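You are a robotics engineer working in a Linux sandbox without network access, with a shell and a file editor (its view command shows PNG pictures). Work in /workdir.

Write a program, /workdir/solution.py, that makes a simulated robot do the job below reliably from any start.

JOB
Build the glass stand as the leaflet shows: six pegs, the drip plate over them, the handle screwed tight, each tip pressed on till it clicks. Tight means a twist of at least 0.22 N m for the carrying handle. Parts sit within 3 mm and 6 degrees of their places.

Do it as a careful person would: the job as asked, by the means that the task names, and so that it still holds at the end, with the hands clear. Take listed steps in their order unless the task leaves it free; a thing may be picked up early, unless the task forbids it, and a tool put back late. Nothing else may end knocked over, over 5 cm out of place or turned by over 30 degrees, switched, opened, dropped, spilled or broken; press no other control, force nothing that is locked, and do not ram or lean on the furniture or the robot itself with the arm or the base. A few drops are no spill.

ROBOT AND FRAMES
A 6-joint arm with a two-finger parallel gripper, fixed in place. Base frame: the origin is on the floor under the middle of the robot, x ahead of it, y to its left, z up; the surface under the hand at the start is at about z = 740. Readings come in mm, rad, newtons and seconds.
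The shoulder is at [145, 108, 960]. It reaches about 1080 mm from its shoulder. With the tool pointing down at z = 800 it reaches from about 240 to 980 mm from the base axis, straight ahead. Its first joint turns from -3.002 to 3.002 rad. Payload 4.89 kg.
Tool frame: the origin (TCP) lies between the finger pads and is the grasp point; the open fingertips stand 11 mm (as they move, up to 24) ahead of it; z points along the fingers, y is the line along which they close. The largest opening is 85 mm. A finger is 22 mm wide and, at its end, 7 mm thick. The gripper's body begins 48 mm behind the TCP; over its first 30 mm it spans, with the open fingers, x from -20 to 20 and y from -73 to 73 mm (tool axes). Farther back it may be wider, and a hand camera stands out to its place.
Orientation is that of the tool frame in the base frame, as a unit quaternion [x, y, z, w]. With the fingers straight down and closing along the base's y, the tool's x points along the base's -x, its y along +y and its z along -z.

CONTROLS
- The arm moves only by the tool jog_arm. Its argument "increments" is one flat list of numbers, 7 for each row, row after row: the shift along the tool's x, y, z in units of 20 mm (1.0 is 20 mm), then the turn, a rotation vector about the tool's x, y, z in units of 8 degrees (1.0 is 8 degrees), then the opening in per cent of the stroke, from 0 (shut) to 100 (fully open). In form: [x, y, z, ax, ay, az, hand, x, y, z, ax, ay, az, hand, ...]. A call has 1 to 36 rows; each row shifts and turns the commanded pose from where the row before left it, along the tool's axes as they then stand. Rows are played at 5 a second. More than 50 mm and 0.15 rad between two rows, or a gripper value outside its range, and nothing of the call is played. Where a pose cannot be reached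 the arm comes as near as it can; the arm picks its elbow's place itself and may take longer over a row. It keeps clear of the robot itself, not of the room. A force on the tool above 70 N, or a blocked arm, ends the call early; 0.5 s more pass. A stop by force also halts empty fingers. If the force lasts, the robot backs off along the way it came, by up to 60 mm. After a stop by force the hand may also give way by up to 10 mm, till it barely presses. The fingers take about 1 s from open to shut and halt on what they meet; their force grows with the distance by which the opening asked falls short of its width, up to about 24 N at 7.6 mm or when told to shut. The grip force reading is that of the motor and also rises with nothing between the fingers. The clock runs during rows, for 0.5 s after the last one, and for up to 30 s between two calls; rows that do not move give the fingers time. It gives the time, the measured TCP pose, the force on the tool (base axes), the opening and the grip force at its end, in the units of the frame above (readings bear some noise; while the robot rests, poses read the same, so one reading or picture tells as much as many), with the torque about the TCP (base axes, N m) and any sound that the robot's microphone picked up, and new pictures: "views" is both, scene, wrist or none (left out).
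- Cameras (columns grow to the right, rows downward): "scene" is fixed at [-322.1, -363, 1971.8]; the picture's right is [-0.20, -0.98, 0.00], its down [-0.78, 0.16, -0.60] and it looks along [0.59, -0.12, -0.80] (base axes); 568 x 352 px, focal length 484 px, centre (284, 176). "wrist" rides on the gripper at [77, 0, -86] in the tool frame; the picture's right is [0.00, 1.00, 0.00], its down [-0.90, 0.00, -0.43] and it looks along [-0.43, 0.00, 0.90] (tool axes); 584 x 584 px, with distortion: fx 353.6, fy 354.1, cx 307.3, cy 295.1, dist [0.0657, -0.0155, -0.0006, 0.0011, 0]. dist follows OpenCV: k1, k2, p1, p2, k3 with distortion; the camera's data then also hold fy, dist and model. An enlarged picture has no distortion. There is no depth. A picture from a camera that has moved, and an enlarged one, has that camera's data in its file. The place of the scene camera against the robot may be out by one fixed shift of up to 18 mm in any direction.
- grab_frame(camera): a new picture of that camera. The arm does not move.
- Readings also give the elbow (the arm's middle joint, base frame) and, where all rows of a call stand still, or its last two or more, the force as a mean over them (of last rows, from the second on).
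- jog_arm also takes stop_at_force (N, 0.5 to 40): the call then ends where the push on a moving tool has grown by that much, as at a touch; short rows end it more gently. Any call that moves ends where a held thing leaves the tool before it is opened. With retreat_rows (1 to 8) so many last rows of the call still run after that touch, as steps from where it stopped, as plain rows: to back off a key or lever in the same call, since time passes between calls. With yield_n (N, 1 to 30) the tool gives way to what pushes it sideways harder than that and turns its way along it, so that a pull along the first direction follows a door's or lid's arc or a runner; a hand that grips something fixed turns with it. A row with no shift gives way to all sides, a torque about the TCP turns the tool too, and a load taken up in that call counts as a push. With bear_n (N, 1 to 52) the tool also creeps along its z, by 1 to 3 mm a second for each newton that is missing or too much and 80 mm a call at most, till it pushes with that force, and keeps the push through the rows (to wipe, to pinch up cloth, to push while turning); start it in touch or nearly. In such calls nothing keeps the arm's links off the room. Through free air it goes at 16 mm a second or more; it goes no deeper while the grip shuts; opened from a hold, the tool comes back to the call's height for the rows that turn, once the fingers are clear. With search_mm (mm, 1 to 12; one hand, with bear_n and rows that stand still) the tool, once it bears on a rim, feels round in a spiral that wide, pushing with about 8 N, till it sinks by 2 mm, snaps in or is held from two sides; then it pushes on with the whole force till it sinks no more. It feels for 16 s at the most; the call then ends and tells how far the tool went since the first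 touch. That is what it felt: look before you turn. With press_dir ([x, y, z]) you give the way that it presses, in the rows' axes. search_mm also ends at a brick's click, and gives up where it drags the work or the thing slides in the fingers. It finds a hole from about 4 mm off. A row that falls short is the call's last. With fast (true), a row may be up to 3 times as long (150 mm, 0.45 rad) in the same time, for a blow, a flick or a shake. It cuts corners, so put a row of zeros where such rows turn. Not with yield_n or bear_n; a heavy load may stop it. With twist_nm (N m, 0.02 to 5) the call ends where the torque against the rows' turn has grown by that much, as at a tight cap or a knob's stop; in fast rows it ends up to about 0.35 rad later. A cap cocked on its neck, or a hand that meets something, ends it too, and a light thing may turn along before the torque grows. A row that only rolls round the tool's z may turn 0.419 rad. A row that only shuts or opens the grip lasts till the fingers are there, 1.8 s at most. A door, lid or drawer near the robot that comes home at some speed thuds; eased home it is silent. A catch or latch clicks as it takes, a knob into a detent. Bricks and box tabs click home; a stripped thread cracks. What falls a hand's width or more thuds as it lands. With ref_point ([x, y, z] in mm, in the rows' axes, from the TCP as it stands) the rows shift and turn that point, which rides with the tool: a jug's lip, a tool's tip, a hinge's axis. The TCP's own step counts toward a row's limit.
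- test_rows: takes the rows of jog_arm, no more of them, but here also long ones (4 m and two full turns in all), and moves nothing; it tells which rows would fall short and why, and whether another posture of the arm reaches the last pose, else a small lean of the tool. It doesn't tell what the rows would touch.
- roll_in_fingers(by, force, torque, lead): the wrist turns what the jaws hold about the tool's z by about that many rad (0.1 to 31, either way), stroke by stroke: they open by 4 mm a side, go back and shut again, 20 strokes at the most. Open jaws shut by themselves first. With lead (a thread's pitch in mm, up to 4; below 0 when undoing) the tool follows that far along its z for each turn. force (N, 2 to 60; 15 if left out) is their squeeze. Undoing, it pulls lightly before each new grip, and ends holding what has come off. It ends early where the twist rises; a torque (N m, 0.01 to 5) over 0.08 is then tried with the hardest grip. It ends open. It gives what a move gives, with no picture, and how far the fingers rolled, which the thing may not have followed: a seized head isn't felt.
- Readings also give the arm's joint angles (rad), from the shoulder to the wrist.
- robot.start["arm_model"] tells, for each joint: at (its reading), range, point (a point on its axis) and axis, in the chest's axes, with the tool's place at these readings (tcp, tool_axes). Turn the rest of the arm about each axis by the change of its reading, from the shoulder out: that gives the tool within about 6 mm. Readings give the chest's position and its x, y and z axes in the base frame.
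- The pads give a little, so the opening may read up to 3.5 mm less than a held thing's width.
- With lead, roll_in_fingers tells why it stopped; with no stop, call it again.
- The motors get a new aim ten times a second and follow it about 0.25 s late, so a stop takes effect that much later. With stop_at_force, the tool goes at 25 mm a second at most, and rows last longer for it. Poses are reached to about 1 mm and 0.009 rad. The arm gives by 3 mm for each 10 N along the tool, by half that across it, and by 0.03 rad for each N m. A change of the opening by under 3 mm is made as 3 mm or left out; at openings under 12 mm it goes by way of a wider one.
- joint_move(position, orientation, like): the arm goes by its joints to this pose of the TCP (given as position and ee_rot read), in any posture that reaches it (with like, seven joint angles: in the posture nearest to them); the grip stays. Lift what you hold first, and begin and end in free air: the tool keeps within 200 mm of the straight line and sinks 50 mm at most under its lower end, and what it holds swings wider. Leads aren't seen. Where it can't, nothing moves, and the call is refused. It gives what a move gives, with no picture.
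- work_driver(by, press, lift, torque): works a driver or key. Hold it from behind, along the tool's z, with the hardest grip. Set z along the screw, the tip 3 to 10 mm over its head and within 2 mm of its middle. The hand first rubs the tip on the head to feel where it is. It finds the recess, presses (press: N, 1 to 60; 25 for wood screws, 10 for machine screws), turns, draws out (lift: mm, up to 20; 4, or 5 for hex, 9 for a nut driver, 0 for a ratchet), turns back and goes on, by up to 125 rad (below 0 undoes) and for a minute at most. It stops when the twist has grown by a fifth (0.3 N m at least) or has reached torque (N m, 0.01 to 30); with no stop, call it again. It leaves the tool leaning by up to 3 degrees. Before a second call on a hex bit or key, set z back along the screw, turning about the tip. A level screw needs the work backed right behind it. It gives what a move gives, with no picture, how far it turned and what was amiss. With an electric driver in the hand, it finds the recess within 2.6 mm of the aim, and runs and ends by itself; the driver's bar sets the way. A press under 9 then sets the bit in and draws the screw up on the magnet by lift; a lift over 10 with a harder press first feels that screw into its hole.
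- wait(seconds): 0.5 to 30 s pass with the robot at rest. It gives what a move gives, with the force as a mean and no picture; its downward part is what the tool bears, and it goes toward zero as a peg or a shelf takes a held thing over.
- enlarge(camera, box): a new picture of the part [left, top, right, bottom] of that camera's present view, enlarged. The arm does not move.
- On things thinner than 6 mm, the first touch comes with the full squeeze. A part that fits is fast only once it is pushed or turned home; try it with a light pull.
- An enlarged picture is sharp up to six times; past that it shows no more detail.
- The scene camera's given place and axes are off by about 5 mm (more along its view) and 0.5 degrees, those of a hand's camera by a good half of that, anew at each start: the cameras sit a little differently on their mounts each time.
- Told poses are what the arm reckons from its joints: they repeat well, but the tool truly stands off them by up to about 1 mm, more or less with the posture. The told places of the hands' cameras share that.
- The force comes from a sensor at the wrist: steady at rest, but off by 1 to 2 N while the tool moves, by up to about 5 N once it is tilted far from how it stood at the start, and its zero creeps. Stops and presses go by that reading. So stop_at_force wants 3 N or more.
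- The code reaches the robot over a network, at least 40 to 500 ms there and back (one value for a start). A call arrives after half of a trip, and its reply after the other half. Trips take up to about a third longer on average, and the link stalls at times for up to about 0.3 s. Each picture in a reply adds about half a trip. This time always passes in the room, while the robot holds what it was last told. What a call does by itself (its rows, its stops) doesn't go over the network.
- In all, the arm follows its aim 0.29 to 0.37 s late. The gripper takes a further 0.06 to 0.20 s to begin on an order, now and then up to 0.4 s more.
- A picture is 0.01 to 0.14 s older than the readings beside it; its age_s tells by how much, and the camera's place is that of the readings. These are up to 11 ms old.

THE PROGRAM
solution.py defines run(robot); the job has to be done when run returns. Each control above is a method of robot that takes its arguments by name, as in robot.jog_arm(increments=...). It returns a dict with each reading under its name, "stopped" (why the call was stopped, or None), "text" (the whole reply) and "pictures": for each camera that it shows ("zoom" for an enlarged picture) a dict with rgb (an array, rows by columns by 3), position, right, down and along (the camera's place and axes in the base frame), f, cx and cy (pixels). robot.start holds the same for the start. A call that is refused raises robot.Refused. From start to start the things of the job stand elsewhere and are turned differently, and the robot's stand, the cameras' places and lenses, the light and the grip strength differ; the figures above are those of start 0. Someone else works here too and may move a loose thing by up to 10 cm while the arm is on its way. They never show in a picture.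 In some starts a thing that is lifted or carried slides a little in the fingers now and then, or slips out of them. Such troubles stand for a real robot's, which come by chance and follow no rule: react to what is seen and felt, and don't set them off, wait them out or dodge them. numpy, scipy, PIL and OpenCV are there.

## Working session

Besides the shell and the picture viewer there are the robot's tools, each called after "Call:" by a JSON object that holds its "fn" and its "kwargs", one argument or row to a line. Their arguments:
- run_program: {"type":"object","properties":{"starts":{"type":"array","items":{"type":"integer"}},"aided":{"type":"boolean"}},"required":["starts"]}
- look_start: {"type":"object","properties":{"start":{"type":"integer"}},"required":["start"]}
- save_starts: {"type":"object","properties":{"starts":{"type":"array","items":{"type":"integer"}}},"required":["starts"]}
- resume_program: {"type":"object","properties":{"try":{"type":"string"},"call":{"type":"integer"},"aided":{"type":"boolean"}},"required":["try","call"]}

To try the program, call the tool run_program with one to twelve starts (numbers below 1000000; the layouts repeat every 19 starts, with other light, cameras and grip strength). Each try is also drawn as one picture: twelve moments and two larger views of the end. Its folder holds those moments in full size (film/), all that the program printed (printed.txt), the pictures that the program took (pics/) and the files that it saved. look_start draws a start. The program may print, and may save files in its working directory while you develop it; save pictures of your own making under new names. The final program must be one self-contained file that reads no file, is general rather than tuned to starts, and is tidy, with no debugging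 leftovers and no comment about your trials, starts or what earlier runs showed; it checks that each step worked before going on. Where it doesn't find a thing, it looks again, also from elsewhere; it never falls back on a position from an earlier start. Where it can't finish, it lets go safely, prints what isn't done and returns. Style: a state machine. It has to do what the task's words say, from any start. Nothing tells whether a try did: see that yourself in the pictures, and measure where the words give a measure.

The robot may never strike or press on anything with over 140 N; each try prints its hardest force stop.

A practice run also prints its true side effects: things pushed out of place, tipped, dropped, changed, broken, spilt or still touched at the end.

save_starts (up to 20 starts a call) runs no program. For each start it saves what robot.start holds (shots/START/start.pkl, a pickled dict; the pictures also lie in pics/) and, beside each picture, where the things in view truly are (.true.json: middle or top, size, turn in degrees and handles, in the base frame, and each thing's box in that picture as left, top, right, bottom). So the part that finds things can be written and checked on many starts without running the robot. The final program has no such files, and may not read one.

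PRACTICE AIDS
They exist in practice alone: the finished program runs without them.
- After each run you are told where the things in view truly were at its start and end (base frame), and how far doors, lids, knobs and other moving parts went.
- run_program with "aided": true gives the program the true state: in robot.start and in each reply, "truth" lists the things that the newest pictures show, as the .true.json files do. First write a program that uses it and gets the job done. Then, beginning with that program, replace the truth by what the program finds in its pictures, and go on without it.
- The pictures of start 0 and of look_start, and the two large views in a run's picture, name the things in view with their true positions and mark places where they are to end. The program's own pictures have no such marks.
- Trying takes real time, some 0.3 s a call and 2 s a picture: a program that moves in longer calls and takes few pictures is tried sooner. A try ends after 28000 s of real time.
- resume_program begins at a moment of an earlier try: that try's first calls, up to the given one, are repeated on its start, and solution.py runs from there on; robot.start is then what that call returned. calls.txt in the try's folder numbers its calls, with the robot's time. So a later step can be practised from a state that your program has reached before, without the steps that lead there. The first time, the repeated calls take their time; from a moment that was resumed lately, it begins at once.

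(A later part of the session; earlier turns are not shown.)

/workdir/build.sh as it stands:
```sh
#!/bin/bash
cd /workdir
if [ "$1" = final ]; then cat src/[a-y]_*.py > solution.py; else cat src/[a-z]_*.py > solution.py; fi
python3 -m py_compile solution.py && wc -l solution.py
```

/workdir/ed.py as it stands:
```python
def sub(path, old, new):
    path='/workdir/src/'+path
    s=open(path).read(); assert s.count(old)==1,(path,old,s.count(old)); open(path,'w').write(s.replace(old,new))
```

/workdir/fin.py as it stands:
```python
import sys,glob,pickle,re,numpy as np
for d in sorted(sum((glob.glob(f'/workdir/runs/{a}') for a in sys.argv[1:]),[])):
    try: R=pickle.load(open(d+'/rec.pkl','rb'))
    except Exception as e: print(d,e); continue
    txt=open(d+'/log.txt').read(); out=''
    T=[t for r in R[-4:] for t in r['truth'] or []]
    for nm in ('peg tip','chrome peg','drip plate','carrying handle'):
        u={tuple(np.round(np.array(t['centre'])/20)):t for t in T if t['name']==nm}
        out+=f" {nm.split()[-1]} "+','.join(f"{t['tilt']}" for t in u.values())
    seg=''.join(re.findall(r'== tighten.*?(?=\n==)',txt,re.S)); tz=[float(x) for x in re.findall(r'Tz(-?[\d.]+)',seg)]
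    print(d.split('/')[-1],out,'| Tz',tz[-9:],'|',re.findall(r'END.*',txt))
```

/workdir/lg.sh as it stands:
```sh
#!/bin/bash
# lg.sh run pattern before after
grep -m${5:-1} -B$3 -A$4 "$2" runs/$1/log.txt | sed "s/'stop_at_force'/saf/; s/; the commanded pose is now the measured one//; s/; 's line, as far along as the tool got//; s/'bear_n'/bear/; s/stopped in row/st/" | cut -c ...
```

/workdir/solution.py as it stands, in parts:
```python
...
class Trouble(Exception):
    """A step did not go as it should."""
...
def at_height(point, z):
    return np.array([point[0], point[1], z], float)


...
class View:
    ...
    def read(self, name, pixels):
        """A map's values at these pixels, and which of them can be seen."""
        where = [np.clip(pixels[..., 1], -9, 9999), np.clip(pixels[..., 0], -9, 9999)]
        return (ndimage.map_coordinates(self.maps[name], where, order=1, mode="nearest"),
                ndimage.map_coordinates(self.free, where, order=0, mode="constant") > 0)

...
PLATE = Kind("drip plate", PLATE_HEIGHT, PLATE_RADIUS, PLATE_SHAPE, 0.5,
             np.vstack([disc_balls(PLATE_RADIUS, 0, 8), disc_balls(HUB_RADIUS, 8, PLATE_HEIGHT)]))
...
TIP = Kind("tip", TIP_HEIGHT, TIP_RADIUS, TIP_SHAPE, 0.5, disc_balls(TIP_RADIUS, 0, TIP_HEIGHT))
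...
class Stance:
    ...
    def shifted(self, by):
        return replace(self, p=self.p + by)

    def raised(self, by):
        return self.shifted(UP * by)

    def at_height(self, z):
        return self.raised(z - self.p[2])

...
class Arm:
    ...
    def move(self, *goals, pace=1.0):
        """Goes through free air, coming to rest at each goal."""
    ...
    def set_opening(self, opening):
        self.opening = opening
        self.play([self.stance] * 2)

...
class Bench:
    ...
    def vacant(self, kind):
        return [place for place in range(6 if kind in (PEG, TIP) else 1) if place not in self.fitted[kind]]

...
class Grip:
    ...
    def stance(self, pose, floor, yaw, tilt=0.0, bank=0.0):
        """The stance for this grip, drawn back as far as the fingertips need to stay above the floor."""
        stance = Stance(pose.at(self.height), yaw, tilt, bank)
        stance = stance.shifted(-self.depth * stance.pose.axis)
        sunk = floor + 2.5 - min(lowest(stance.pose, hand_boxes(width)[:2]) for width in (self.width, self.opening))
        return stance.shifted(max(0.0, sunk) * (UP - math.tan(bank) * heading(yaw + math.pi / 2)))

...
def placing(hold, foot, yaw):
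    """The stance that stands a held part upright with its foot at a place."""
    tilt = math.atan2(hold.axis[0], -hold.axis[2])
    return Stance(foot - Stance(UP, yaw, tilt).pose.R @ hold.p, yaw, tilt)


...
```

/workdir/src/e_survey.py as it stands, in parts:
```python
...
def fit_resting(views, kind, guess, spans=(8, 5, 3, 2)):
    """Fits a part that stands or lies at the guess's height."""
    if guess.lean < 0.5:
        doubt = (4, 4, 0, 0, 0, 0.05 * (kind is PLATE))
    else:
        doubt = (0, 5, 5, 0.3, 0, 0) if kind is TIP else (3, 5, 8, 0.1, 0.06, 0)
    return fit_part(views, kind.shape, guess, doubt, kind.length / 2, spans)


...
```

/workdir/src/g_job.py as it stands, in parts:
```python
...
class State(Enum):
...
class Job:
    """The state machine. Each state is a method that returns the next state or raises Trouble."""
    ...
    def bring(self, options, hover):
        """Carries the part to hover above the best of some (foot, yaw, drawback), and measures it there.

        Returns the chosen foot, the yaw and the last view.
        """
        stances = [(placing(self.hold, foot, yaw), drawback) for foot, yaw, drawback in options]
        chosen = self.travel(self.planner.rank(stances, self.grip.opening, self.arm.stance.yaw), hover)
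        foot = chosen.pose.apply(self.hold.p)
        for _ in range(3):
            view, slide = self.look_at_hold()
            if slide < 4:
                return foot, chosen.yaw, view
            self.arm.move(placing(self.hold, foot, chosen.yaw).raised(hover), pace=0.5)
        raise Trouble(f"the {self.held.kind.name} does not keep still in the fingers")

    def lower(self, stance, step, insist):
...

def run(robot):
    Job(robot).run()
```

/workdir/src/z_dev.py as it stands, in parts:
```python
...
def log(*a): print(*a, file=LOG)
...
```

View /tmp/m.png

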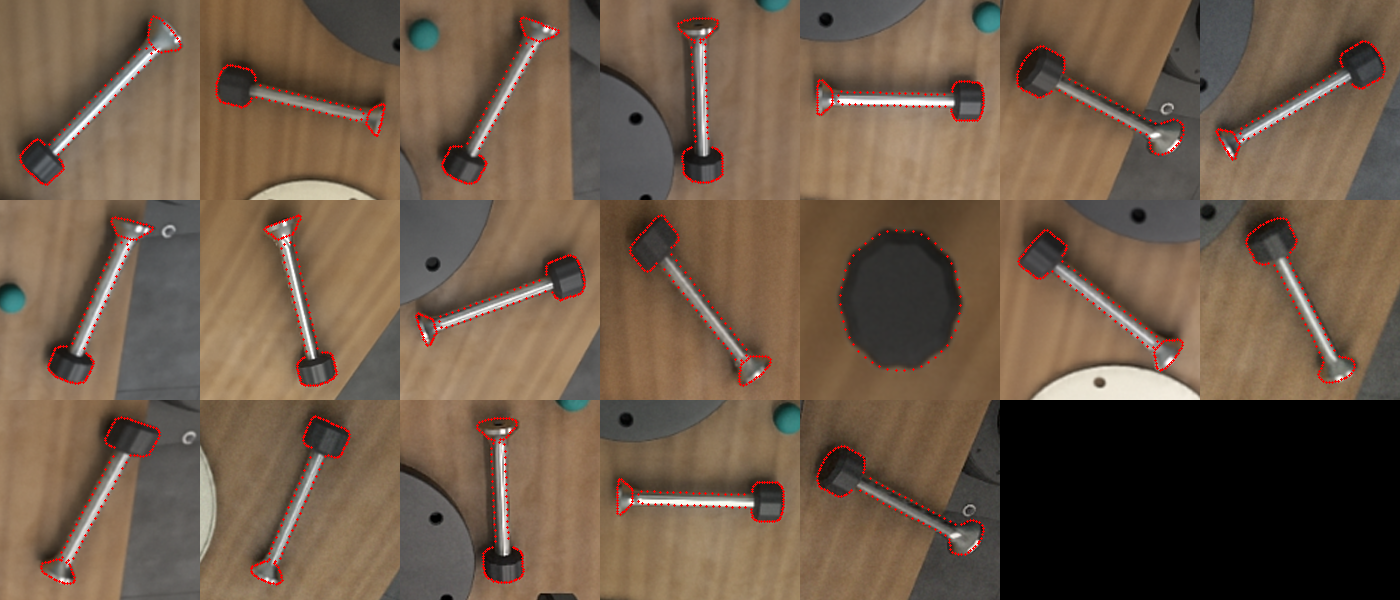

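Call:
{"fn": "run_program", "kwargs": {
  "starts": [68,69,70,71,72,73,74,83],
  "aided": true
}}

```text
start 68: the program ran to its end; ended at 815 s after 377 calls; force stops 0; side effects: none; picture: runs/017_start68/film.png
truly, at the start (base frame, mm): chrome peg middle [469.0, -518.0, 813.0], turned -135.0 degrees; chrome peg middle [433.0, -554.0, 813.0], turned -135.0 degrees; chrome peg middle [398.0, -589.0, 813.0], turned -135.0 degrees; chrome peg middle [504.0, -554.0, 813.0], turned -135.0 degrees; chrome peg middle [469.0, -589.0, 813.0], turned -135.0 degrees; chrome peg middle [433.0, -624.0, 813.0], turned -135.0 degrees; drip plate middle [862.0, -133.0, 752.0], turned 64.0 degrees; carrying handle middle [537.0, -212.0, 758.0], turned -5.0 degrees; peg tip middle [413.0, -333.0, 750.0], turned 123.0 degrees; peg tip middle [550.0, -530.0, 750.0], turned -89.0 degrees; peg tip middle [592.0, -639.0, 750.0], turned -51.0 degrees; peg tip middle [410.0, -251.0, 750.0], turned 53.0 degrees; peg tip middle [689.0, -484.0, 750.0], turned 32.0 degrees; peg tip middle [530.0, -715.0, 750.0], turned -57.0 degrees
truly, at the end (base frame, mm): chrome peg middle [663.0, -295.0, 813.0], turned -135.0 degrees; chrome peg middle [686.0, -382.0, 813.0], turned -135.0 degrees; chrome peg middle [623.0, -446.0, 813.0], turned -135.0 degrees; chrome peg middle [576.0, -272.0, 813.0], turned -135.0 degrees; chrome peg middle [513.0, -335.0, 813.0], turned -135.0 degrees; chrome peg middle [536.0, -423.0, 813.0], turned -135.0 degrees; drip plate middle [599.0, -359.0, 778.0], turned 45.0 degrees; carrying handle middle [600.0, -359.0, 865.0], turned 110.0 degrees; peg tip middle [663.0, -295.0, 878.0], turned -116.0 degrees; peg tip middle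 [623.0, -446.0, 878.0], turned 167.0 degrees; peg tip middle [576.0, -272.0, 878.0], turned -127.0 degrees; peg tip middle [536.0, -423.0, 878.0], turned -126.0 degrees; peg tip middle [686.0, -382.0, 878.0], turned -88.0 degrees; peg tip middle [513.0, -335.0, 878.0], turned -41.0 degrees
The glass stand is built.

start 69: the program ran to its end; ended at 811 s after 410 calls; force stops 0; side effects: none; picture: runs/017_start69/film.png
truly, at the start (base frame, mm): chrome peg middle [363.0, -554.0, 813.0], turned -135.0 degrees; chrome peg middle [328.0, -589.0, 813.0], turned -135.0 degrees; chrome peg middle [292.0, -624.0, 813.0], turned -135.0 degrees; chrome peg middle [398.0, -589.0, 813.0], turned -135.0 degrees; chrome peg middle [363.0, -624.0, 813.0], turned -135.0 degrees; chrome peg middle [328.0, -660.0, 813.0], turned -135.0 degrees; drip plate middle [653.0, -159.0, 752.0], turned -147.0 degrees; carrying handle middle [278.0, -466.0, 758.0], turned 80.0 degrees; peg tip middle [443.0, -710.0, 750.0], turned -45.0 degrees; peg tip middle [371.0, -247.0, 750.0], turned -177.0 degrees; peg tip middle [211.0, -549.0, 750.0], turned 38.0 degrees; peg tip middle [151.0, -515.0, 750.0], turned -85.0 degrees; peg tip middle [168.0, -401.0, 750.0], turned 146.0 degrees; peg tip middle [324.0, -325.0, 750.0], turned 84.0 degrees; glass stand base middle [494.0, -394.0, 771.0], turned -135.0 degrees; leaflet middle [670.0, -671.0, 873.0], turned -135.0 degrees
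truly, at the end (base frame, mm): chrome peg middle [557.0, -331.0, 813.0], turned -135.0 degrees; chrome peg middle [580.0, -418.0, 813.0], turned -135.0 degrees; chrome peg middle [517.0, -481.0, 813.0], turned -135.0 degrees; chrome peg middle [470.0, -307.0, 813.0], turned -135.0 degrees; chrome peg middle [406.0, -371.0, 813.0], turned -135.0 degrees; chrome peg middle [430.0, -458.0, 813.0], turned -135.0 degrees; drip plate middle [494.0, -394.0, 778.0], turned -135.0 degrees; carrying handle middle [494.0, -394.0, 865.0], turned -156.0 degrees; peg tip middle [557.0, -331.0, 878.0], turned 45.0 degrees; peg tip middle [517.0, -481.0, 878.0], turned 124.0 degrees; peg tip middle [430.0, -458.0, 878.0], turned -143.0 degrees; peg tip middle [406.0, -371.0, 878.0], turned -70.0 degrees; peg tip middle [470.0, -307.0, 878.0], turned 72.0 degrees; peg tip middle [580.0, -418.0, 878.0], turned 54.0 degrees
set_down: the handle does not keep still in the fingers
The glass stand is built.

start 70: the program ran to its end; ended at 838 s after 374 calls; force stops 0; side effects: none; picture: runs/017_start70/film.png
truly, at the start (base frame, mm): chrome peg middle [363.0, -554.0, 813.0], turned -135.0 degrees; chrome peg middle [328.0, -589.0, 813.0], turned -135.0 degrees; chrome peg middle [292.0, -624.0, 813.0], turned -135.0 degrees; chrome peg middle [398.0, -589.0, 813.0], turned -135.0 degrees; chrome peg middle [363.0, -624.0, 813.0], turned -135.0 degrees; chrome peg middle [328.0, -660.0, 813.0], turned -135.0 degrees; drip plate middle [716.0, -102.0, 752.0], turned -179.0 degrees; carrying handle middle [563.0, -238.0, 815.0], turned -143.0 degrees; peg tip middle [450.0, -180.0, 750.0], turned -21.0 degrees; peg tip middle [217.0, -670.0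, 750.0], turned -156.0 degrees; peg tip middle [325.0, -262.0, 750.0], turned 48.0 degrees; peg tip middle [155.0, -527.0, 750.0], turned 61.0 degrees; peg tip middle [292.0, -417.0, 750.0], turned 125.0 degrees; peg tip middle [161.0, -593.0, 750.0], turned -128.0 degrees
truly, at the end (base frame, mm): chrome peg middle [557.0, -331.0, 813.0], turned -135.0 degrees; chrome peg middle [581.0, -417.0, 813.0], turned -134.0 degrees; chrome peg middle [517.0, -481.0, 813.0], turned -135.0 degrees; chrome peg middle [470.0, -307.0, 813.0], turned -135.0 degrees; chrome peg middle [407.0, -371.0, 813.0], turned -135.0 degrees; chrome peg middle [430.0, -458.0, 813.0], turned -135.0 degrees; drip plate middle [493.0, -393.0, 778.0], turned 165.0 degrees; carrying handle middle [494.0, -394.0, 865.0], turned -141.0 degrees; peg tip middle [557.0, -330.0, 878.0], turned 101.0 degrees; peg tip middle [407.0, -371.0, 878.0], turned -140.0 degrees; peg tip middle [517.0, -481.0, 878.0], turned -12.0 degrees; peg tip middle [430.0, -458.0, 878.0], turned -119.0 degrees; peg tip middle [581.0, -417.0, 878.0], turned 95.0 degrees; peg tip middle [470.0, -307.0, 878.0], turned 158.0 degrees
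The glass stand is built.

start 71: the program ran to its end; ended at 720 s after 379 calls; force stops 0; side effects: none; picture: runs/017_start71/film.png
truly, at the start (base frame, mm): chrome peg middle [434.0, -553.0, 813.0], turned -135.0 degrees; chrome peg middle [398.0, -589.0, 813.0], turned -135.0 degrees; chrome peg middle [363.0, -624.0, 813.0], turned -135.0 degrees; chrome peg middle [469.0, -589.0, 813.0], turned -135.0 degrees; chrome peg middle [434.0, -624.0, 813.0], turned -135.0 degrees; chrome peg middle [398.0, -660.0, 813.0], turned -135.0 degrees; drip plate middle [783.0, -129.0, 752.0], turned -50.0 degrees; carrying handle middle [696.0, -282.0, 758.0], turned 107.0 degrees; peg tip middle [233.0, -513.0, 750.0], turned 150.0 degrees; peg tip middle [317.0, -471.0, 750.0], turned 40.0 degrees; peg tip middle [303.0, -364.0, 750.0], turned -167.0 degrees; peg tip middle [548.0, -595.0, 750.0], turned 168.0 degrees; peg tip middle [394.0, -276.0, 750.0], turned 105.0 degrees; peg tip middle [282.0, -418.0, 750.0], turned -72.0 degrees; glass stand base middle [564.0, -394.0, 771.0], turned -135.0 degrees; leaflet middle [817.0, -567.0, 873.0], turned -130.0 degrees
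truly, at the end (base frame, mm): chrome peg middle [628.0, -331.0, 813.0], turned -135.0 degrees; chrome peg middle [651.0, -418.0, 813.0], turned -135.0 degrees; chrome peg middle [587.0, -481.0, 813.0], turned -135.0 degrees; chrome peg middle [541.0, -308.0, 813.0], turned -135.0 degrees; chrome peg middle [477.0, -372.0, 813.0], turned -135.0 degrees; chrome peg middle [501.0, -458.0, 813.0], turned -135.0 degrees; drip plate middle [563.0, -394.0, 778.0], turned -75.0 degrees; carrying handle middle [564.0, -394.0, 865.0], turned -153.0 degrees; peg tip middle [477.0, -372.0, 878.0], turned 165.0 degrees; peg tip middle [628.0, -331.0, 878.0], turned 159.0 degrees; peg tip middle [501.0, -458.0, 878.0], turned 13.0 degrees; peg tip middle [651.0, -418.0, 878.0], turned 139.0 degrees; peg tip middle [587.0, -481.0, 878.0], turned 45.0 degrees; peg tip middle [541.0, -308.0, 878.0], turned -146.0 degrees
The glass stand is built.

start 72: the program ran to its end; ended at 740 s after 366 calls; force stops 0; side effects: none; picture: runs/017_start72/film.png
truly, at the start (base frame, mm): chrome peg middle [434.0, -624.0, 813.0], turned -135.0 degrees; chrome peg middle [398.0, -660.0, 813.0], turned -135.0 degrees; chrome peg middle [363.0, -695.0, 813.0], turned -135.0 degrees; chrome peg middle [469.0, -660.0, 813.0], turned -135.0 degrees; chrome peg middle [434.0, -695.0, 813.0], turned -135.0 degrees; chrome peg middle [398.0, -730.0, 813.0], turned -135.0 degrees; drip plate middle [775.0, -157.0, 752.0], turned 126.0 degrees; carrying handle middle [515.0, -266.0, 758.0], turned 87.0 degrees; peg tip middle [218.0, -656.0, 750.0], turned -126.0 degrees; peg tip middle [346.0, -417.0, 750.0], turned -156.0 degrees; peg tip middle [262.0, -554.0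, 750.0], turned -144.0 degrees; peg tip middle [607.0, -640.0, 750.0], turned -14.0 degrees; peg tip middle [501.0, -728.0, 750.0], turned -173.0 degrees; peg tip middle [279.0, -674.0, 750.0], turned 45.0 degrees; glass stand base middle [564.0, -465.0, 771.0], turned -135.0 degrees
truly, at the end (base frame, mm): chrome peg middle [628.0, -401.0, 813.0], turned -135.0 degrees; chrome peg middle [651.0, -488.0, 813.0], turned -135.0 degrees; chrome peg middle [587.0, -552.0, 813.0], turned -135.0 degrees; chrome peg middle [541.0, -378.0, 813.0], turned -135.0 degrees; chrome peg middle [478.0, -442.0, 813.0], turned -135.0 degrees; chrome peg middle [501.0, -529.0, 813.0], turned -143.0 degrees; drip plate middle [564.0, -465.0, 778.0], turned 105.0 degrees; carrying handle middle [564.0, -465.0, 865.0], turned -174.0 degrees; peg tip middle [478.0, -442.0, 878.0], turned -112.0 degrees; peg tip middle [587.0, -552.0, 878.0], turned 144.0 degrees; peg tip middle [501.0, -529.0, 878.0], turned 35.0 degrees; peg tip middle [651.0, -488.0, 878.0], turned -43.0 degrees; peg tip middle [628.0, -401.0, 878.0], turned -59.0 degrees; peg tip middle [541.0, -378.0, 878.0], turned -30.0 degrees
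The glass stand is built.

start 73: the program ran to its end; ended at 837 s after 394 calls; force stops 0; side effects: none; picture: runs/017_start73/film.png
truly, at the start (base frame, mm): chrome peg middle [433.0, -554.0, 813.0], turned -135.0 degrees; chrome peg middle [398.0, -589.0, 813.0], turned -135.0 degrees; chrome peg middle [363.0, -624.0, 813.0], turned -135.0 degrees; chrome peg middle [469.0, -589.0, 813.0], turned -135.0 degrees; chrome peg middle [433.0, -624.0, 813.0], turned -135.0 degrees; chrome peg middle [398.0, -660.0, 813.0], turned -135.0 degrees; drip plate middle [745.0, -101.0, 752.0], turned 148.0 degrees; carrying handle middle [459.0, -207.0, 758.0], turned 86.0 degrees; peg tip middle [228.0, -447.0, 750.0], turned -14.0 degrees; peg tip middle [688.0, -511.0, 750.0], turned -92.0 degrees; peg tip middle [367.0, -397.0, 750.0], turned -64.0 degrees; peg tip middle [428.0, -492.0, 750.0], turned -33.0 degrees; peg tip middle [492.0, -702.0, 750.0], turned -170.0 degrees
truly, at the end (base frame, mm): chrome peg middle [628.0, -331.0, 813.0], turned -135.0 degrees; chrome peg middle [651.0, -418.0, 813.0], turned -135.0 degrees; chrome peg middle [587.0, -481.0, 813.0], turned -135.0 degrees; chrome peg middle [541.0, -308.0, 813.0], turned -135.0 degrees; chrome peg middle [477.0, -371.0, 813.0], turned -135.0 degrees; chrome peg middle [501.0, -458.0, 813.0], turned -135.0 degrees; drip plate middle [564.0, -395.0, 778.0], turned 165.0 degrees; carrying handle middle [564.0, -394.0, 865.0], turned -160.0 degrees; peg tip middle [477.0, -371.0, 878.0], turned -76.0 degrees; peg tip middle [541.0, -308.0, 878.0], turned -90.0 degrees; peg tip middle [587.0, -481.0, 878.0], turned 178.0 degrees; peg tip middle [628.0, -331.0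, 878.0], turned 57.0 degrees; peg tip middle [651.0, -418.0, 878.0], turned -123.0 degrees; peg tip middle [501.0, -458.0, 878.0], turned 11.0 degrees
The glass stand is built.

start 74: the program ran to its end; ended at 770 s after 381 calls; force stops 0; side effects: none; picture: runs/017_start74/film.png
truly, at the start (base frame, mm): chrome peg middle [469.0, -589.0, 813.0], turned -135.0 degrees; chrome peg middle [434.0, -624.0, 813.0], turned -135.0 degrees; chrome peg middle [398.0, -660.0, 813.0], turned -135.0 degrees; chrome peg middle [504.0, -624.0, 813.0], turned -135.0 degrees; chrome peg middle [469.0, -660.0, 813.0], turned -135.0 degrees; chrome peg middle [434.0, -695.0, 813.0], turned -135.0 degrees; drip plate middle [870.0, -203.0, 752.0], turned -128.0 degrees; carrying handle middle [392.0, -332.0, 758.0], turned 23.0 degrees; peg tip middle [218.0, -643.0, 750.0], turned -92.0 degrees; peg tip middle [448.0, -493.0, 750.0], turned 57.0 degrees; peg tip middle [590.0, -651.0, 750.0], turned 38.0 degrees; peg tip middle [621.0, -245.0, 750.0], turned 0.0 degrees; peg tip middle [323.0, -556.0, 750.0], turned 69.0 degrees; peg tip middle [250.0, -480.0, 750.0], turned -25.0 degrees; glass stand base middle [600.0, -430.0, 771.0], turned -135.0 degrees
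truly, at the end (base frame, mm): chrome peg middle [663.0, -366.0, 813.0], turned -136.0 degrees; chrome peg middle [686.0, -453.0, 813.0], turned -136.0 degrees; chrome peg middle [623.0, -517.0, 813.0], turned -135.0 degrees; chrome peg middle [576.0, -343.0, 813.0], turned -135.0 degrees; chrome peg middle [513.0, -406.0, 813.0], turned -136.0 degrees; chrome peg middle [536.0, -493.0, 813.0], turned -135.0 degrees; drip plate middle [599.0, -430.0, 778.0], turned -135.0 degrees; carrying handle middle [600.0, -430.0, 865.0], turned 74.0 degrees; peg tip middle [513.0, -406.0, 878.0], turned -78.0 degrees; peg tip middle [686.0, -453.0, 878.0], turned 27.0 degrees; peg tip middle [663.0, -366.0, 878.0], turned 157.0 degrees; peg tip middle [623.0, -517.0, 878.0], turned -60.0 degrees; peg tip middle [536.0, -493.0, 878.0], turned -112.0 degrees; peg tip middle [576.0, -343.0, 878.0], turned -100.0 degrees
The glass stand is built.

start 83: the program ran to its end; ended at 723 s after 369 calls; force stops 0; side effects: none; picture: runs/017_start83/film.png
truly, at the start (base frame, mm): chrome peg middle [398.0, -589.0, 813.0], turned -135.0 degrees; chrome peg middle [363.0, -624.0, 813.0], turned -135.0 degrees; chrome peg middle [328.0, -660.0, 813.0], turned -135.0 degrees; chrome peg middle [434.0, -624.0, 813.0], turned -135.0 degrees; chrome peg middle [398.0, -660.0, 813.0], turned -135.0 degrees; chrome peg middle [363.0, -695.0, 813.0], turned -135.0 degrees; drip plate middle [760.0, -218.0, 752.0], turned -48.0 degrees; carrying handle middle [410.0, -246.0, 752.0], turned 50.0 degrees; peg tip middle [253.0, -410.0, 750.0], turned -162.0 degrees; peg tip middle [139.0, -576.0, 750.0], turned 31.0 degrees; peg tip middle [172.0, -716.0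, 750.0], turned 53.0 degrees; peg tip middle [370.0, -378.0, 750.0], turned 179.0 degrees; peg tip middle [315.0, -404.0, 750.0], turned 54.0 degrees; peg tip middle [462.0, -575.0, 750.0], turned -7.0 degrees; glass stand base middle [529.0, -430.0, 771.0], turned -135.0 degrees
truly, at the end (base frame, mm): chrome peg middle [593.0, -366.0, 813.0], turned -135.0 degrees; chrome peg middle [616.0, -453.0, 813.0], turned -135.0 degrees; chrome peg middle [552.0, -517.0, 813.0], turned -135.0 degrees; chrome peg middle [506.0, -343.0, 813.0], turned -135.0 degrees; chrome peg middle [442.0, -407.0, 813.0], turned -135.0 degrees; chrome peg middle [466.0, -493.0, 813.0], turned -135.0 degrees; drip plate middle [528.0, -430.0, 778.0], turned -75.0 degrees; carrying handle middle [529.0, -430.0, 865.0], turned 180.0 degrees; peg tip middle [466.0, -493.0, 878.0], turned 19.0 degrees; peg tip middle [506.0, -343.0, 878.0], turned -45.0 degrees; peg tip middle [442.0, -407.0, 878.0], turned 68.0 degrees; peg tip middle [552.0, -517.0, 878.0], turned 89.0 degrees; peg tip middle [593.0, -366.0, 878.0], turned 174.0 degrees; peg tip middle [616.0, -453.0, 878.0], turned -68.0 degrees
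The glass stand is built.
```

```bash
cd /workdir; python3 fin.py '017_*'; grep -c search_mm runs/017_*/log.txt; W=210 ./lg.sh 017_start69 "== set_down" 7 16; grep -h "fit handle" runs/017_*/log.txt | cut -c1-150
```

```text
017_start68  tip 1,1,0,1,0,0 peg 0,0,0,0,0,0 plate 0 handle 0 | Tz [0.24, 0.32, 0.38, 0.46, 0.01, 0.01, 0.01, 0.0, 0.02] | ['END troubles 0 calls 377 clock 814.7 cpu 19']
017_start69  tip 0,0,0,0,0,0 peg 0,0,0,0,0,0 plate 0 handle 0 | Tz [0.28, 0.34, 0.39, 0.5, 0.03, 0.01, 0.04, 0.04, 0.04] | ['END troubles 1 calls 410 clock 810.5 cpu 22']
017_start70  tip 1,0,0,0,0,0 peg 0,0,0,0,0,0 plate 0 handle 0 | Tz [0.32, 0.45, 0.03, 0.02, 0.01, 0.01, 0.02, 0.02, 0.0] | ['END troubles 0 calls 374 clock 838.2 cpu 17']
017_start71  tip 0,1,0,0,0,0 peg 0,0,0,0,0,0 plate 0 handle 0 | Tz [0.37, 0.46, 0.02, -0.01, 0.0, 0.0, 0.01, 0.0, 0.02] | ['END troubles 0 calls 379 clock 720.4 cpu 18']
017_start72  tip 0,0,1,0,0,0 peg 0,0,0,0,0,0 plate 0 handle 0 | Tz [0.34, 0.41, -0.02, -0.02, -0.01, -0.01, 0.0, 0.0, -0.01] | ['END troubles 0 calls 366 clock 740.4 cpu 19']
017_start73  tip 1,0,0,0,0,0 peg 0,0,0,0,0,0 plate 0 handle 0 | Tz [0.26, 0.33, 0.4, -0.02, 0.0, 0.01, 0.01, 0.01, 0.0] | ['END troubles 0 calls 394 clock 837.0 cpu 21']
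017_start74  tip 1,0,0,0,1,0 peg 0,0,0,0,0,0 plate 0 handle 0 | Tz [0.44, 0.48, 0.02, 0.01, 0.04, 0.03, 0.03, 0.02, 0.01] | ['END troubles 0 calls 381 clock 769.5 cpu 18']
017_start83  tip 0,0,0,0,0,0 peg 0,0,0,0,0,0 plate 0 handle 0 | Tz [0.41, 0.49, -0.01, -0.01, -0.02, -0.02, -0.02, -0.01, 0.01] | ['END troubles 0 calls 369 clock 722.9 cpu 18']
runs/017_start68/log.txt:0
runs/017_start69/log.txt:0
runs/017_start70/log.txt:0
runs/017_start71/log.txt:0
runs/017_start72/log.txt:0
runs/017_start73/log.txt:0
runs/017_start74/log.txt:0
runs/017_start83/log.txt:0
  #170 [303.8] 2r g100  p[176.3, -575.0, 1099.6] F[0.4, -0.2, 0.2] Tz0.02 w85.1 j6 -1.904 
  #171 [310.0] 27r g40  p[275.1, -479.5, 882.3] F[0.5, 0.6, 1.8] Tz0.05 w34.0 j6 0.23 
  #172 pic
  fit handle q0.68 d[ 0.24 -0.09 -2.71] tool[ 16.38   0.53 154.26] ax[-840.74    0.05] err[-0.06  2.3   2.58] tilt 87.3/90
  #173 [312.2] 5r g40  p[275.2, -479.7, 815.1] F[0.7, -0.1, 2.4] Tz0.07 w34.0 j6 0.23 
  #174 [314.8] 9r g40 {saf: 5} p[275.5, -479.7, 773.7] F[0.5, 0.3, 1.8] Tz0.06 w34.0 j6 0.232 
  #175 [316.6] 2r g0  p[275.4, -479.7, 773.9] F[-0.3, 0.5, 1.9] Tz0.0 w14.0 j6 0.232 
== set_down #175 [316.6] 
  #177 [324.0] 32r g0  p[173.7, -610.4, 878.3] F[-1.5, -0.4, -3.2] Tz0.23 w14.0 j6 -0.031 
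  #178 pic
  fit handle q0.60 d[0.99 5.64 4.42] tool[70.71  0.97 52.64] ax[-890.39   -1.13] err[0.53 1.97 2.64] tilt 5.0/2
  #179 [325.5] 2r g0  p[172.4, -608.3, 872.2] F[-1.1, -0.4, -3.1] Tz0.19 w14.0 j6 -0.026 
  #180 pic
  fit handle q0.80 d[-0.11 -4.6  -2.02] tool[70.42  0.85 57.65] ax[-889.55    4.49] err[ 1.64 -2.45 -0.22] tilt 0.3/3
  #181 [327.0] 2r g0  p[172.5, -604.2, 874.5] F[-1.4, 0.1, -3.7] Tz0.2 w14.0 j6 -0.026 
  #182 pic
  fit handle q0.73 d[-0.01  4.38  1.07] tool[71.46  0.85 53.26] ax[-909.76    5.04] err[ 0.79 -1.47  1.08] tilt 2.5/3
  #183 [328.5] 2r g0  p[172.2, -605.0, 872.4] F[-1.1, -0.1, -3.1] Tz0.19 w14.0 j6 -0.017 
!! TROUBLE set_down the handle does not keep still in the fingers
== recover #183 [328.5] 
  #185 [335.5] 30r g0  p[276.1, -480.1, 818.2] F[1.1, 1.0, 0.9] Tz0.09 w14.0 j6 0.234 
  #186 [336.9] 3r g0  p[275.0, -479.4, 798.0] F[0.4, -0.2, 1.2] Tz0.04 w14.0 j6 0.232 
  #187 [338.1] 2r g0  p[276.0, -481.1, 797.8] F[0.0, 0.4, 0.9] Tz0.01 w14.0 j6 0.234 
  #188 [339.3] 2r g0  p[275.4, -479.6, 797.7] F[0.4, 0.8, 1.0] Tz0.04 w14.0 j6 0.232 
  fit handle q0.66 d[ 0.55 -1.08 -0.82] tool[-19.71  -0.67 152.1 ] ax[875.57  12.02] err[ 1.2   0.52 -1.13] tilt 90.8/90
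  fit handle q0.62 d[-0.19  0.94  1.28] tool[-74.07  -0.29  53.89] ax[864.89  -2.63] err[-0.2   1.31 -0.56] tilt 1.0/1
  fit handle q0.66 d[ 1.24 -1.64  0.  ] tool[  2.01   0.31 199.94] ax[-1.27 -6.2 ] err[0.48 0.04 0.06] tilt 0.0/0
  fit handle q0.57 d[-0.97  0.43  0.43] tool[ -0.84   0.63 144.6 ] ax[13.54 -4.08] err[-0.11 -0.62 -0.31] tilt 0.7/0
  fit handle q0.68 d[ 0.24 -0.09 -2.71] tool[ 16.38   0.53 154.26] ax[-840.74    0.05] err[-0.06  2.3   2.58] tilt 87.3/90
  fit handle q0.60 d[0.99 5.64 4.42] tool[70.71  0.97 52.64] ax[-890.39   -1.13] err[0.53 1.97 2.64] tilt 5.0/2
  fit handle q0.80 d[-0.11 -4.6  -2.02] tool[70.42  0.85 57.65] ax[-889.55    4.49] err[ 1.64 -2.45 -0.22] tilt 0.3/3
  fit handle q0.73 d[-0.01  4.38  1.07] tool[71.46  0.85 53.26] ax[-909.76    5.04] err[ 0.79 -1.47  1.08] tilt 2.5/3
  fit handle q0.73 d[ -0.31   0.83 -10.99] tool[  1.88  -0.02 155.04] ax[-799.76    6.52] err[-0.86  4.1  -0.77] tilt 83.2/90
  fit handle q0.60 d[1.49 5.63 2.96] tool[58.33  1.49 51.11] ax[-855.13   -8.27] err[ 0.67 -1.13 -0.21] tilt 5.3/6
  fit handle q0.55 d[0.11 1.1  0.28] tool[58.67  1.6  50.03] ax[-861.79   -9.63] err[ 0.84 -0.86 -0.32] tilt 1.1/1
  fit handle q0.72 d[-1.16  3.68  0.  ] tool[  2.95  -0.71 199.85] ax[ 1.41 -4.24] err[0.44 1.73 0.56] tilt 0.0/0
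  fit handle q0.54 d[0.84 0.48 0.63] tool[ -0.13  -0.01 144.61] ax[ 6.13 -1.31] err[-1.07  0.25  0.69] tilt 0.4/1
  fit handle q0.68 d[-0.85 -0.54  0.  ] tool[  0.96   0.43 198.64] ax[ 0.26 -1.98] err[ 0.21 -0.33  0.36] tilt 0.0/0
  fit handle q0.52 d[1.21 0.62 0.02] tool[ -0.98  -0.07 144.51] ax[ 7.33 -0.99] err[ 0.14  0.12 -0.32] tilt 0.3/0
  fit handle q0.68 d[ 0.45 -0.18 -5.23] tool[ 16.59   0.85 155.53] ax[-829.47   -2.69] err[-1.61  1.    2.05] tilt 85.8/90
  fit handle q0.64 d[-7.29  3.76  5.89] tool[69.63 -0.4  51.88] ax[-875.7     2.78] err[-4.61  1.62  4.17] tilt 5.1/4
  fit handle q0.62 d[-0.97  0.27 -0.14] tool[70.22 -0.65 51.09] ax[-881.46    1.05] err[-5.13  2.11  4.43] tilt 0.7/1
  fit handle q0.71 d[ 5.67 -3.19  0.  ] tool[ -6.9    0.3  200.12] ax[ 1.93 -0.52] err[-1.55  0.03  0.16] tilt 0.0/0
  fit handle q0.74 d[ 0.12 -0.33  0.  ] tool[  0.31  -0.53 200.14] ax[0. 0.] err[-1.43 -0.31  0.16] tilt 0.0/0
  fit handle q0.49 d[0.14 0.16 0.7 ] tool[  0.41   0.07 144.64] ax[ 4.44 -3.81] err[-1.38 -0.79 -0.44] tilt 0.3/0
  fit handle q0.68 d[-4.92  0.19  1.88] tool[ 21.46 -35.23 147.89] ax[-878.74   14.34] err[-2.3   1.24  2.46] tilt 91.0/90
  fit handle q0.54 d[0.17 0.19 3.72] tool[70.21  0.25 55.32] ax[-886.97   -2.61] err[-1.1   0.15  2.02] tilt 1.2/2
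  fit handle q0.71 d[ 2.95 -1.95  0.  ] tool[ -2.79   0.23 199.85] ax[-4.38 -0.9 ] err[-1.9   0.21  0.36] tilt 0.0/0
  fit handle q0.58 d[ 1.35  0.25 -0.44] tool[ -1.39  -0.46 145.07] ax[5.36 2.49] err[-0.52 -1.11 -0.28] tilt 0.3/0
  fit handle q0.72 d[-3.72  1.17 -5.8 ] tool[ 18.42  -4.29 155.25] ax[-832.2    28.44] err[-0.21  1.54  2.12] tilt 86.0/90
  fit handle q0.53 d[-2.49  4.26  3.78] tool[69.94 -0.02 55.1 ] ax[-867.32    0.71] err[-0.73  2.51  2.81] tilt 4.1/4
  fit handle q0.49 d[-1.44  3.61  1.3 ] tool[70.73  0.54 51.12] ax[-883.7    -2.32] err[-1.94  4.18  3.94] tilt 2.1/0
  fit handle q0.44 d[-0.25  0.45  0.45] tool[70.58  0.55 50.45] ax[-884.66   -2.31] err[-1.87  4.06  4.04] tilt 0.3/2
  fit handle q0.72 d[ 3.58 -6.33  0.  ] tool[ -6.34  -0.69 199.88] ax[-5.46 -1.46] err[ 0.15  0.47 -1.14] tilt 0.0/0
  fit handle q0.71 d[-0.13 -0.22  0.  ] tool[  0.44  -0.29 199.84] ax[-5.46 -1.46] err[ 0.02  0.25 -1.14] tilt 0.0/0
  fit handle q0.58 d[ 0.21 -1.8  -0.06] tool[  0.39  -1.67 144.7 ] ax[9.02 6.83] err[ 0.14 -1.33 -1.  ] tilt 0.4/0
  fit handle q0.57 d[-2.36  0.23  1.8 ] tool[-16.47   1.4  149.31] ax[862.3  -14.35] err[-1.34 -0.8   2.76] tilt 89.5/90
  fit handle q0.63 d[ 0.11 -1.73 -1.92] tool[-73.56  -0.11  60.36] ax[864.54   1.71] err[ 0.58  0.89 -0.42] tilt 0.3/0
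  fit handle q0.80 d[ 0.65 -2.17  0.  ] tool[  2.77  -0.81 200.03] ax[-2.83  0.  ] err[ 0.91 -1.21  0.06] tilt 0.0/0
  fit handle q0.49 d[ 0.46 -0.2   0.78] tool[  1.11  -0.46 143.86] ax[5.29 0.86] err[ 0.49 -2.02 -0.16] tilt 0.5/0
  fit handle q0.68 d[ 2.63 -1.22 -2.57] tool[-11.37   1.56 151.05] ax[-822.11  -12.56] err[ 1.39 -0.81 -2.75] tilt 84.9/84
  fit handle q0.61 d[-1.46  2.19 -0.09] tool[46.38 -0.18 54.87] ax[-840.      9.61] err[ 1.73 -1.71  0.46] tilt 2.6/1
  fit handle q0.62 d[ 0.78 -0.33  0.  ] tool[ -0.4    0.76 200.14] ax[-1.99 -3.47] err[-0.54  0.44 -0.04] tilt 0.0/0
  fit handle q0.52 d[ 0.95 -0.23 -0.76] tool[ -1.38  -0.68 145.59] ax[2.83 0.56] err[-0.18 -0.94 -1.39] tilt 0.2/0
```

```bash
cd /workdir && python3 - <<'E'
from ed import sub
sub('e_survey.py','''    """Fits a part that stands or lies at the guess's height."""
    if guess.lean < 0.5:
        doubt = (4, 4, 0, 0, 0, 0.05 * (kind is PLATE))
    else:
        doubt = (0, 5, 5, 0.3, 0, 0) if kind is TIP else (3, 5, 8, 0.1, 0.06, 0)
''','''    """Fits a part that stands or lies at the guess's height. It takes several views to tell a rod's slope."""
    if guess.lean < 0.5:
        doubt = (4, 4, 0, 0, 0, 0.05 * (kind is PLATE))
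    elif kind is TIP:
        doubt = (0, 5, 5, 0.3, 0, 0)
    else:
        doubt = (3, 5, 8, 0.1, 0.06, 0) if len(views) > 1 else (0, 5, 8, 0.1, 0, 0)
''')
sub('g_job.py','''            if slide < 4:
                return foot, chosen.yaw, view
            self.arm.move(placing(self.hold, foot, chosen.yaw).raised(hover), pace=0.5)
        raise Trouble(f"the {self.held.kind.name} does not keep still in the fingers")
''','''            if slide < 5:
                break
            self.arm.move(placing(self.hold, foot, chosen.yaw).raised(hover), pace=0.5)
        return foot, chosen.yaw, view
''')
sub('z_dev.py','''def run(robot):
    global JOB, SPY''','''DROPS = []
STOP = None
exec(open('/workdir/exp.py').read()) if False else None
_travel = Job.travel; COUNT = {}
def travel(self, stances, hover=0.0, opening=None):
    if self.held is not None and self.held is not COUNT.get('last') and stances:
        COUNT['last'] = self.held; name = self.held.kind.name; COUNT[name] = COUNT.get(name, 0) + 1
        for nm, nth, lift, part, tilt in DROPS:
            if nm == name and nth == COUNT[name]:
                arm = self.arm; arm.move(arm.stance.raised(lift), pace=0.5)
                if part or tilt: arm.move(replace(arm.stance.shifted(at_height(stances[0].p - arm.stance.p, 0) * part), tilt=arm.stance.tilt + tilt), pace=0.5)
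                arm.set_opening(self.grip.width + 12); arm.move(arm.stance.raised(40)); arm.set_opening(0); log('TEST DROP', nm, nth, lift, part, tilt)
                raise Trouble('test drop')
    return _travel(self, stances, hover, opening)
Job.travel = travel
_choose = Job.choose
def choose(self):
    if STOP and not self.bench.vacant(STOP) and self.surveyed_for is not STOP: return State.END
    return _choose(self)
Job.choose = choose
#EXP
def run(robot):
    global JOB, SPY''')
s=open('src/z_dev.py').read().replace("exec(open('/workdir/exp.py').read()) if False else None\n",""); open('src/z_dev.py','w').write(s)
E
cat > exp.sh <<'E'
#!/bin/bash
cd /workdir; ./build.sh; python3 - "$1" <<'P'
import sys
s=open('solution.py').read().replace('#EXP',sys.argv[1]); open('solution.py','w').write(s)
P
E
chmod +x exp.sh; ./exp.sh "DROPS=[('peg',2,30,0,0),('peg',5,150,0.45,0)]; STOP=PEG; MOST_TROUBLES=6"
```

```text
1663 solution.py
```

Call:
{"fn": "run_program", "kwargs": {
  "starts": [57,58,59,60],
  "aided": true
}}

```text
start 57: the program ran to its end; ended at 326 s after 200 calls; force stops 0; side effects: none; picture: runs/018_start57/film.png
truly, at the start (base frame, mm): chrome peg middle [363.0, -624.0, 813.0], turned -135.0 degrees; chrome peg middle [327.0, -660.0, 813.0], turned -135.0 degrees; chrome peg middle [292.0, -695.0, 813.0], turned -135.0 degrees; chrome peg middle [398.0, -660.0, 813.0], turned -135.0 degrees; chrome peg middle [363.0, -695.0, 813.0], turned -135.0 degrees; chrome peg middle [327.0, -730.0, 813.0], turned -135.0 degrees; drip plate middle [831.0, -278.0, 752.0], turned -35.0 degrees; carrying handle middle [649.0, -359.0, 758.0], turned -30.0 degrees; peg tip middle [273.0, -464.0, 750.0], turned -64.0 degrees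; peg tip middle [247.0, -573.0, 750.0], turned 100.0 degrees; peg tip middle [372.0, -560.0, 750.0], turned 111.0 degrees; peg tip middle [393.0, -345.0, 750.0], turned -33.0 degrees; peg tip middle [316.0, -806.0, 750.0], turned -97.0 degrees; peg tip middle [213.0, -475.0, 750.0], turned -151.0 degrees; glass stand base middle [494.0, -465.0, 771.0], turned -135.0 degrees
truly, at the end (base frame, mm): chrome peg middle [557.0, -402.0, 813.0], turned -135.0 degrees; chrome peg middle [580.0, -488.0, 813.0], turned -135.0 degrees; chrome peg middle [517.0, -552.0, 813.0], turned -135.0 degrees; chrome peg middle [470.0, -378.0, 813.0], turned -138.0 degrees; chrome peg middle [407.0, -442.0, 813.0], turned -134.0 degrees; chrome peg middle [430.0, -529.0, 813.0], turned -135.0 degrees; drip plate middle [831.0, -278.0, 752.0], turned -35.0 degrees; carrying handle middle [649.0, -359.0, 758.0], turned -30.0 degrees; peg tip middle [273.0, -464.0, 750.0], turned -64.0 degrees; peg tip middle [247.0, -573.0, 750.0], turned 100.0 degrees; peg tip middle [372.0, -560.0, 750.0], turned 111.0 degrees; peg tip middle [393.0, -345.0, 750.0], turned -33.0 degrees; peg tip middle [316.0, -806.0, 750.0], turned -97.0 degrees; peg tip middle [213.0, -475.0, 750.0], turned -151.0 degrees
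set_peg: test drop
set_peg: test drop
Not done: 1 x drip plate, 1 x handle, 6 x tip.

start 58: the program ran to its end; ended at 358 s after 198 calls; force stops 0; side effects: none; picture: runs/018_start58/film.png
truly, at the start (base frame, mm): chrome peg middle [398.0, -589.0, 813.0], turned -135.0 degrees; chrome peg middle [363.0, -624.0, 813.0], turned -135.0 degrees; chrome peg middle [327.0, -660.0, 813.0], turned -135.0 degrees; chrome peg middle [433.0, -624.0, 813.0], turned -135.0 degrees; chrome peg middle [398.0, -660.0, 813.0], turned -135.0 degrees; chrome peg middle [363.0, -695.0, 813.0], turned -135.0 degrees; drip plate middle [744.0, -129.0, 752.0], turned -173.0 degrees; carrying handle middle [319.0, -473.0, 758.0], turned 172.0 degrees; peg tip middle [434.0, -810.0, 750.0], turned 89.0 degrees; peg tip middle [578.0, -224.0, 750.0], turned 43.0 degrees; peg tip middle [501.0, -607.0, 750.0], turned -137.0 degrees; peg tip middle [213.0, -505.0, 750.0], turned 112.0 degrees; peg tip middle [154.0, -523.0, 750.0], turned 124.0 degrees; peg tip middle [501.0, -711.0, 750.0], turned -30.0 degrees; glass stand base middle [529.0, -430.0, 771.0], turned -135.0 degrees
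truly, at the end (base frame, mm): chrome peg middle [592.0, -366.0, 813.0], turned -135.0 degrees; chrome peg middle [615.0, -453.0, 813.0], turned -135.0 degrees; chrome peg middle [552.0, -516.0, 813.0], turned -135.0 degrees; chrome peg middle [505.0, -343.0, 813.0], turned -137.0 degrees; chrome peg middle [442.0, -407.0, 813.0], turned -137.0 degrees; chrome peg middle [465.0, -494.0, 813.0], turned -135.0 degrees; drip plate middle [744.0, -129.0, 752.0], turned -173.0 degrees; carrying handle middle [319.0, -473.0, 758.0], turned 172.0 degrees; peg tip middle [434.0, -810.0, 750.0], turned 89.0 degrees; peg tip middle [578.0, -224.0, 750.0], turned 43.0 degrees; peg tip middle [501.0, -607.0, 750.0], turned -137.0 degrees; peg tip middle [213.0, -505.0, 750.0], turned 112.0 degrees; peg tip middle [154.0, -523.0, 750.0], turned 124.0 degrees; peg tip middle [501.0, -711.0, 750.0], turned -30.0 degrees
set_peg: test drop
set_peg: test drop
Not done: 1 x drip plate, 1 x handle, 6 x tip.

start 59: the program ran to its end; ended at 314 s after 190 calls; force stops 0; side effects: none; picture: runs/018_start59/film.png
truly, at the start (base frame, mm): chrome peg middle [434.0, -624.0, 813.0], turned -135.0 degrees; chrome peg middle [398.0, -660.0, 813.0], turned -135.0 degrees; chrome peg middle [363.0, -695.0, 813.0], turned -135.0 degrees; chrome peg middle [469.0, -660.0, 813.0], turned -135.0 degrees; chrome peg middle [434.0, -695.0, 813.0], turned -135.0 degrees; chrome peg middle [398.0, -730.0, 813.0], turned -135.0 degrees; drip plate middle [748.0, -276.0, 752.0], turned 139.0 degrees; carrying handle middle [457.0, -274.0, 752.0], turned -133.0 degrees; peg tip middle [425.0, -350.0, 750.0], turned -82.0 degrees; peg tip middle [296.0, -515.0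, 750.0], turned -138.0 degrees; peg tip middle [302.0, -575.0, 750.0], turned 94.0 degrees; peg tip middle [353.0, -530.0, 750.0], turned 85.0 degrees; peg tip middle [424.0, -546.0, 750.0], turned -119.0 degrees; peg tip middle [265.0, -658.0, 750.0], turned -173.0 degrees; glass stand base middle [564.0, -465.0, 771.0], turned -135.0 degrees
truly, at the end (base frame, mm): chrome peg middle [628.0, -402.0, 813.0], turned -135.0 degrees; chrome peg middle [651.0, -488.0, 813.0], turned -135.0 degrees; chrome peg middle [587.0, -552.0, 813.0], turned -135.0 degrees; chrome peg middle [541.0, -379.0, 813.0], turned -135.0 degrees; chrome peg middle [478.0, -442.0, 813.0], turned -132.0 degrees; chrome peg middle [501.0, -529.0, 813.0], turned -135.0 degrees; drip plate middle [748.0, -276.0, 752.0], turned 139.0 degrees; carrying handle middle [457.0, -274.0, 752.0], turned -133.0 degrees; peg tip middle [425.0, -350.0, 750.0], turned -82.0 degrees; peg tip middle [296.0, -515.0, 750.0], turned -138.0 degrees; peg tip middle [302.0, -575.0, 750.0], turned 94.0 degrees; peg tip middle [353.0, -530.0, 750.0], turned 85.0 degrees; peg tip middle [424.0, -546.0, 750.0], turned -119.0 degrees; peg tip middle [265.0, -658.0, 750.0], turned -173.0 degrees
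set_peg: test drop
set_peg: test drop
Not done: 1 x drip plate, 1 x handle, 6 x tip.

start 60: the program ran to its end; ended at 384 s after 195 calls; force stops 0; side effects: none; picture: runs/018_start60/film.png
truly, at the start (base frame, mm): chrome peg middle [434.0, -624.0, 813.0], turned -135.0 degrees; chrome peg middle [398.0, -660.0, 813.0], turned -135.0 degrees; chrome peg middle [363.0, -695.0, 813.0], turned -135.0 degrees; chrome peg middle [469.0, -660.0, 813.0], turned -135.0 degrees; chrome peg middle [434.0, -695.0, 813.0], turned -135.0 degrees; chrome peg middle [398.0, -730.0, 813.0], turned -135.0 degrees; drip plate middle [862.0, -249.0, 752.0], turned 86.0 degrees; carrying handle middle [737.0, -409.0, 758.0], turned 131.0 degrees; peg tip middle [591.0, -654.0, 750.0], turned 40.0 degrees; peg tip middle [392.0, -564.0, 750.0], turned 102.0 degrees; peg tip middle [540.0, -287.0, 750.0], turned 163.0 degrees; peg tip middle [272.0, -748.0, 750.0], turned -75.0 degrees; peg tip middle [329.0, -617.0, 750.0], turned 19.0 degrees; peg tip middle [293.0, -455.0, 750.0], turned -116.0 degrees
truly, at the end (base frame, mm): chrome peg middle [628.0, -401.0, 813.0], turned -135.0 degrees; chrome peg middle [651.0, -488.0, 813.0], turned -135.0 degrees; chrome peg middle [587.0, -552.0, 813.0], turned -135.0 degrees; chrome peg middle [541.0, -378.0, 813.0], turned -133.0 degrees; chrome peg middle [478.0, -442.0, 813.0], turned -136.0 degrees; chrome peg middle [501.0, -528.0, 813.0], turned -134.0 degrees; drip plate middle [862.0, -249.0, 752.0], turned 86.0 degrees; carrying handle middle [737.0, -409.0, 758.0], turned 131.0 degrees; peg tip middle [591.0, -654.0, 750.0], turned 40.0 degrees; peg tip middle [392.0, -564.0, 750.0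], turned 102.0 degrees; peg tip middle [272.0, -748.0, 750.0], turned -75.0 degrees; peg tip middle [329.0, -617.0, 750.0], turned 19.0 degrees; peg tip middle [293.0, -455.0, 750.0], turned -116.0 degrees
set_peg: test drop
set_peg: test drop
Not done: 1 x drip plate, 1 x handle, 6 x tip.
```

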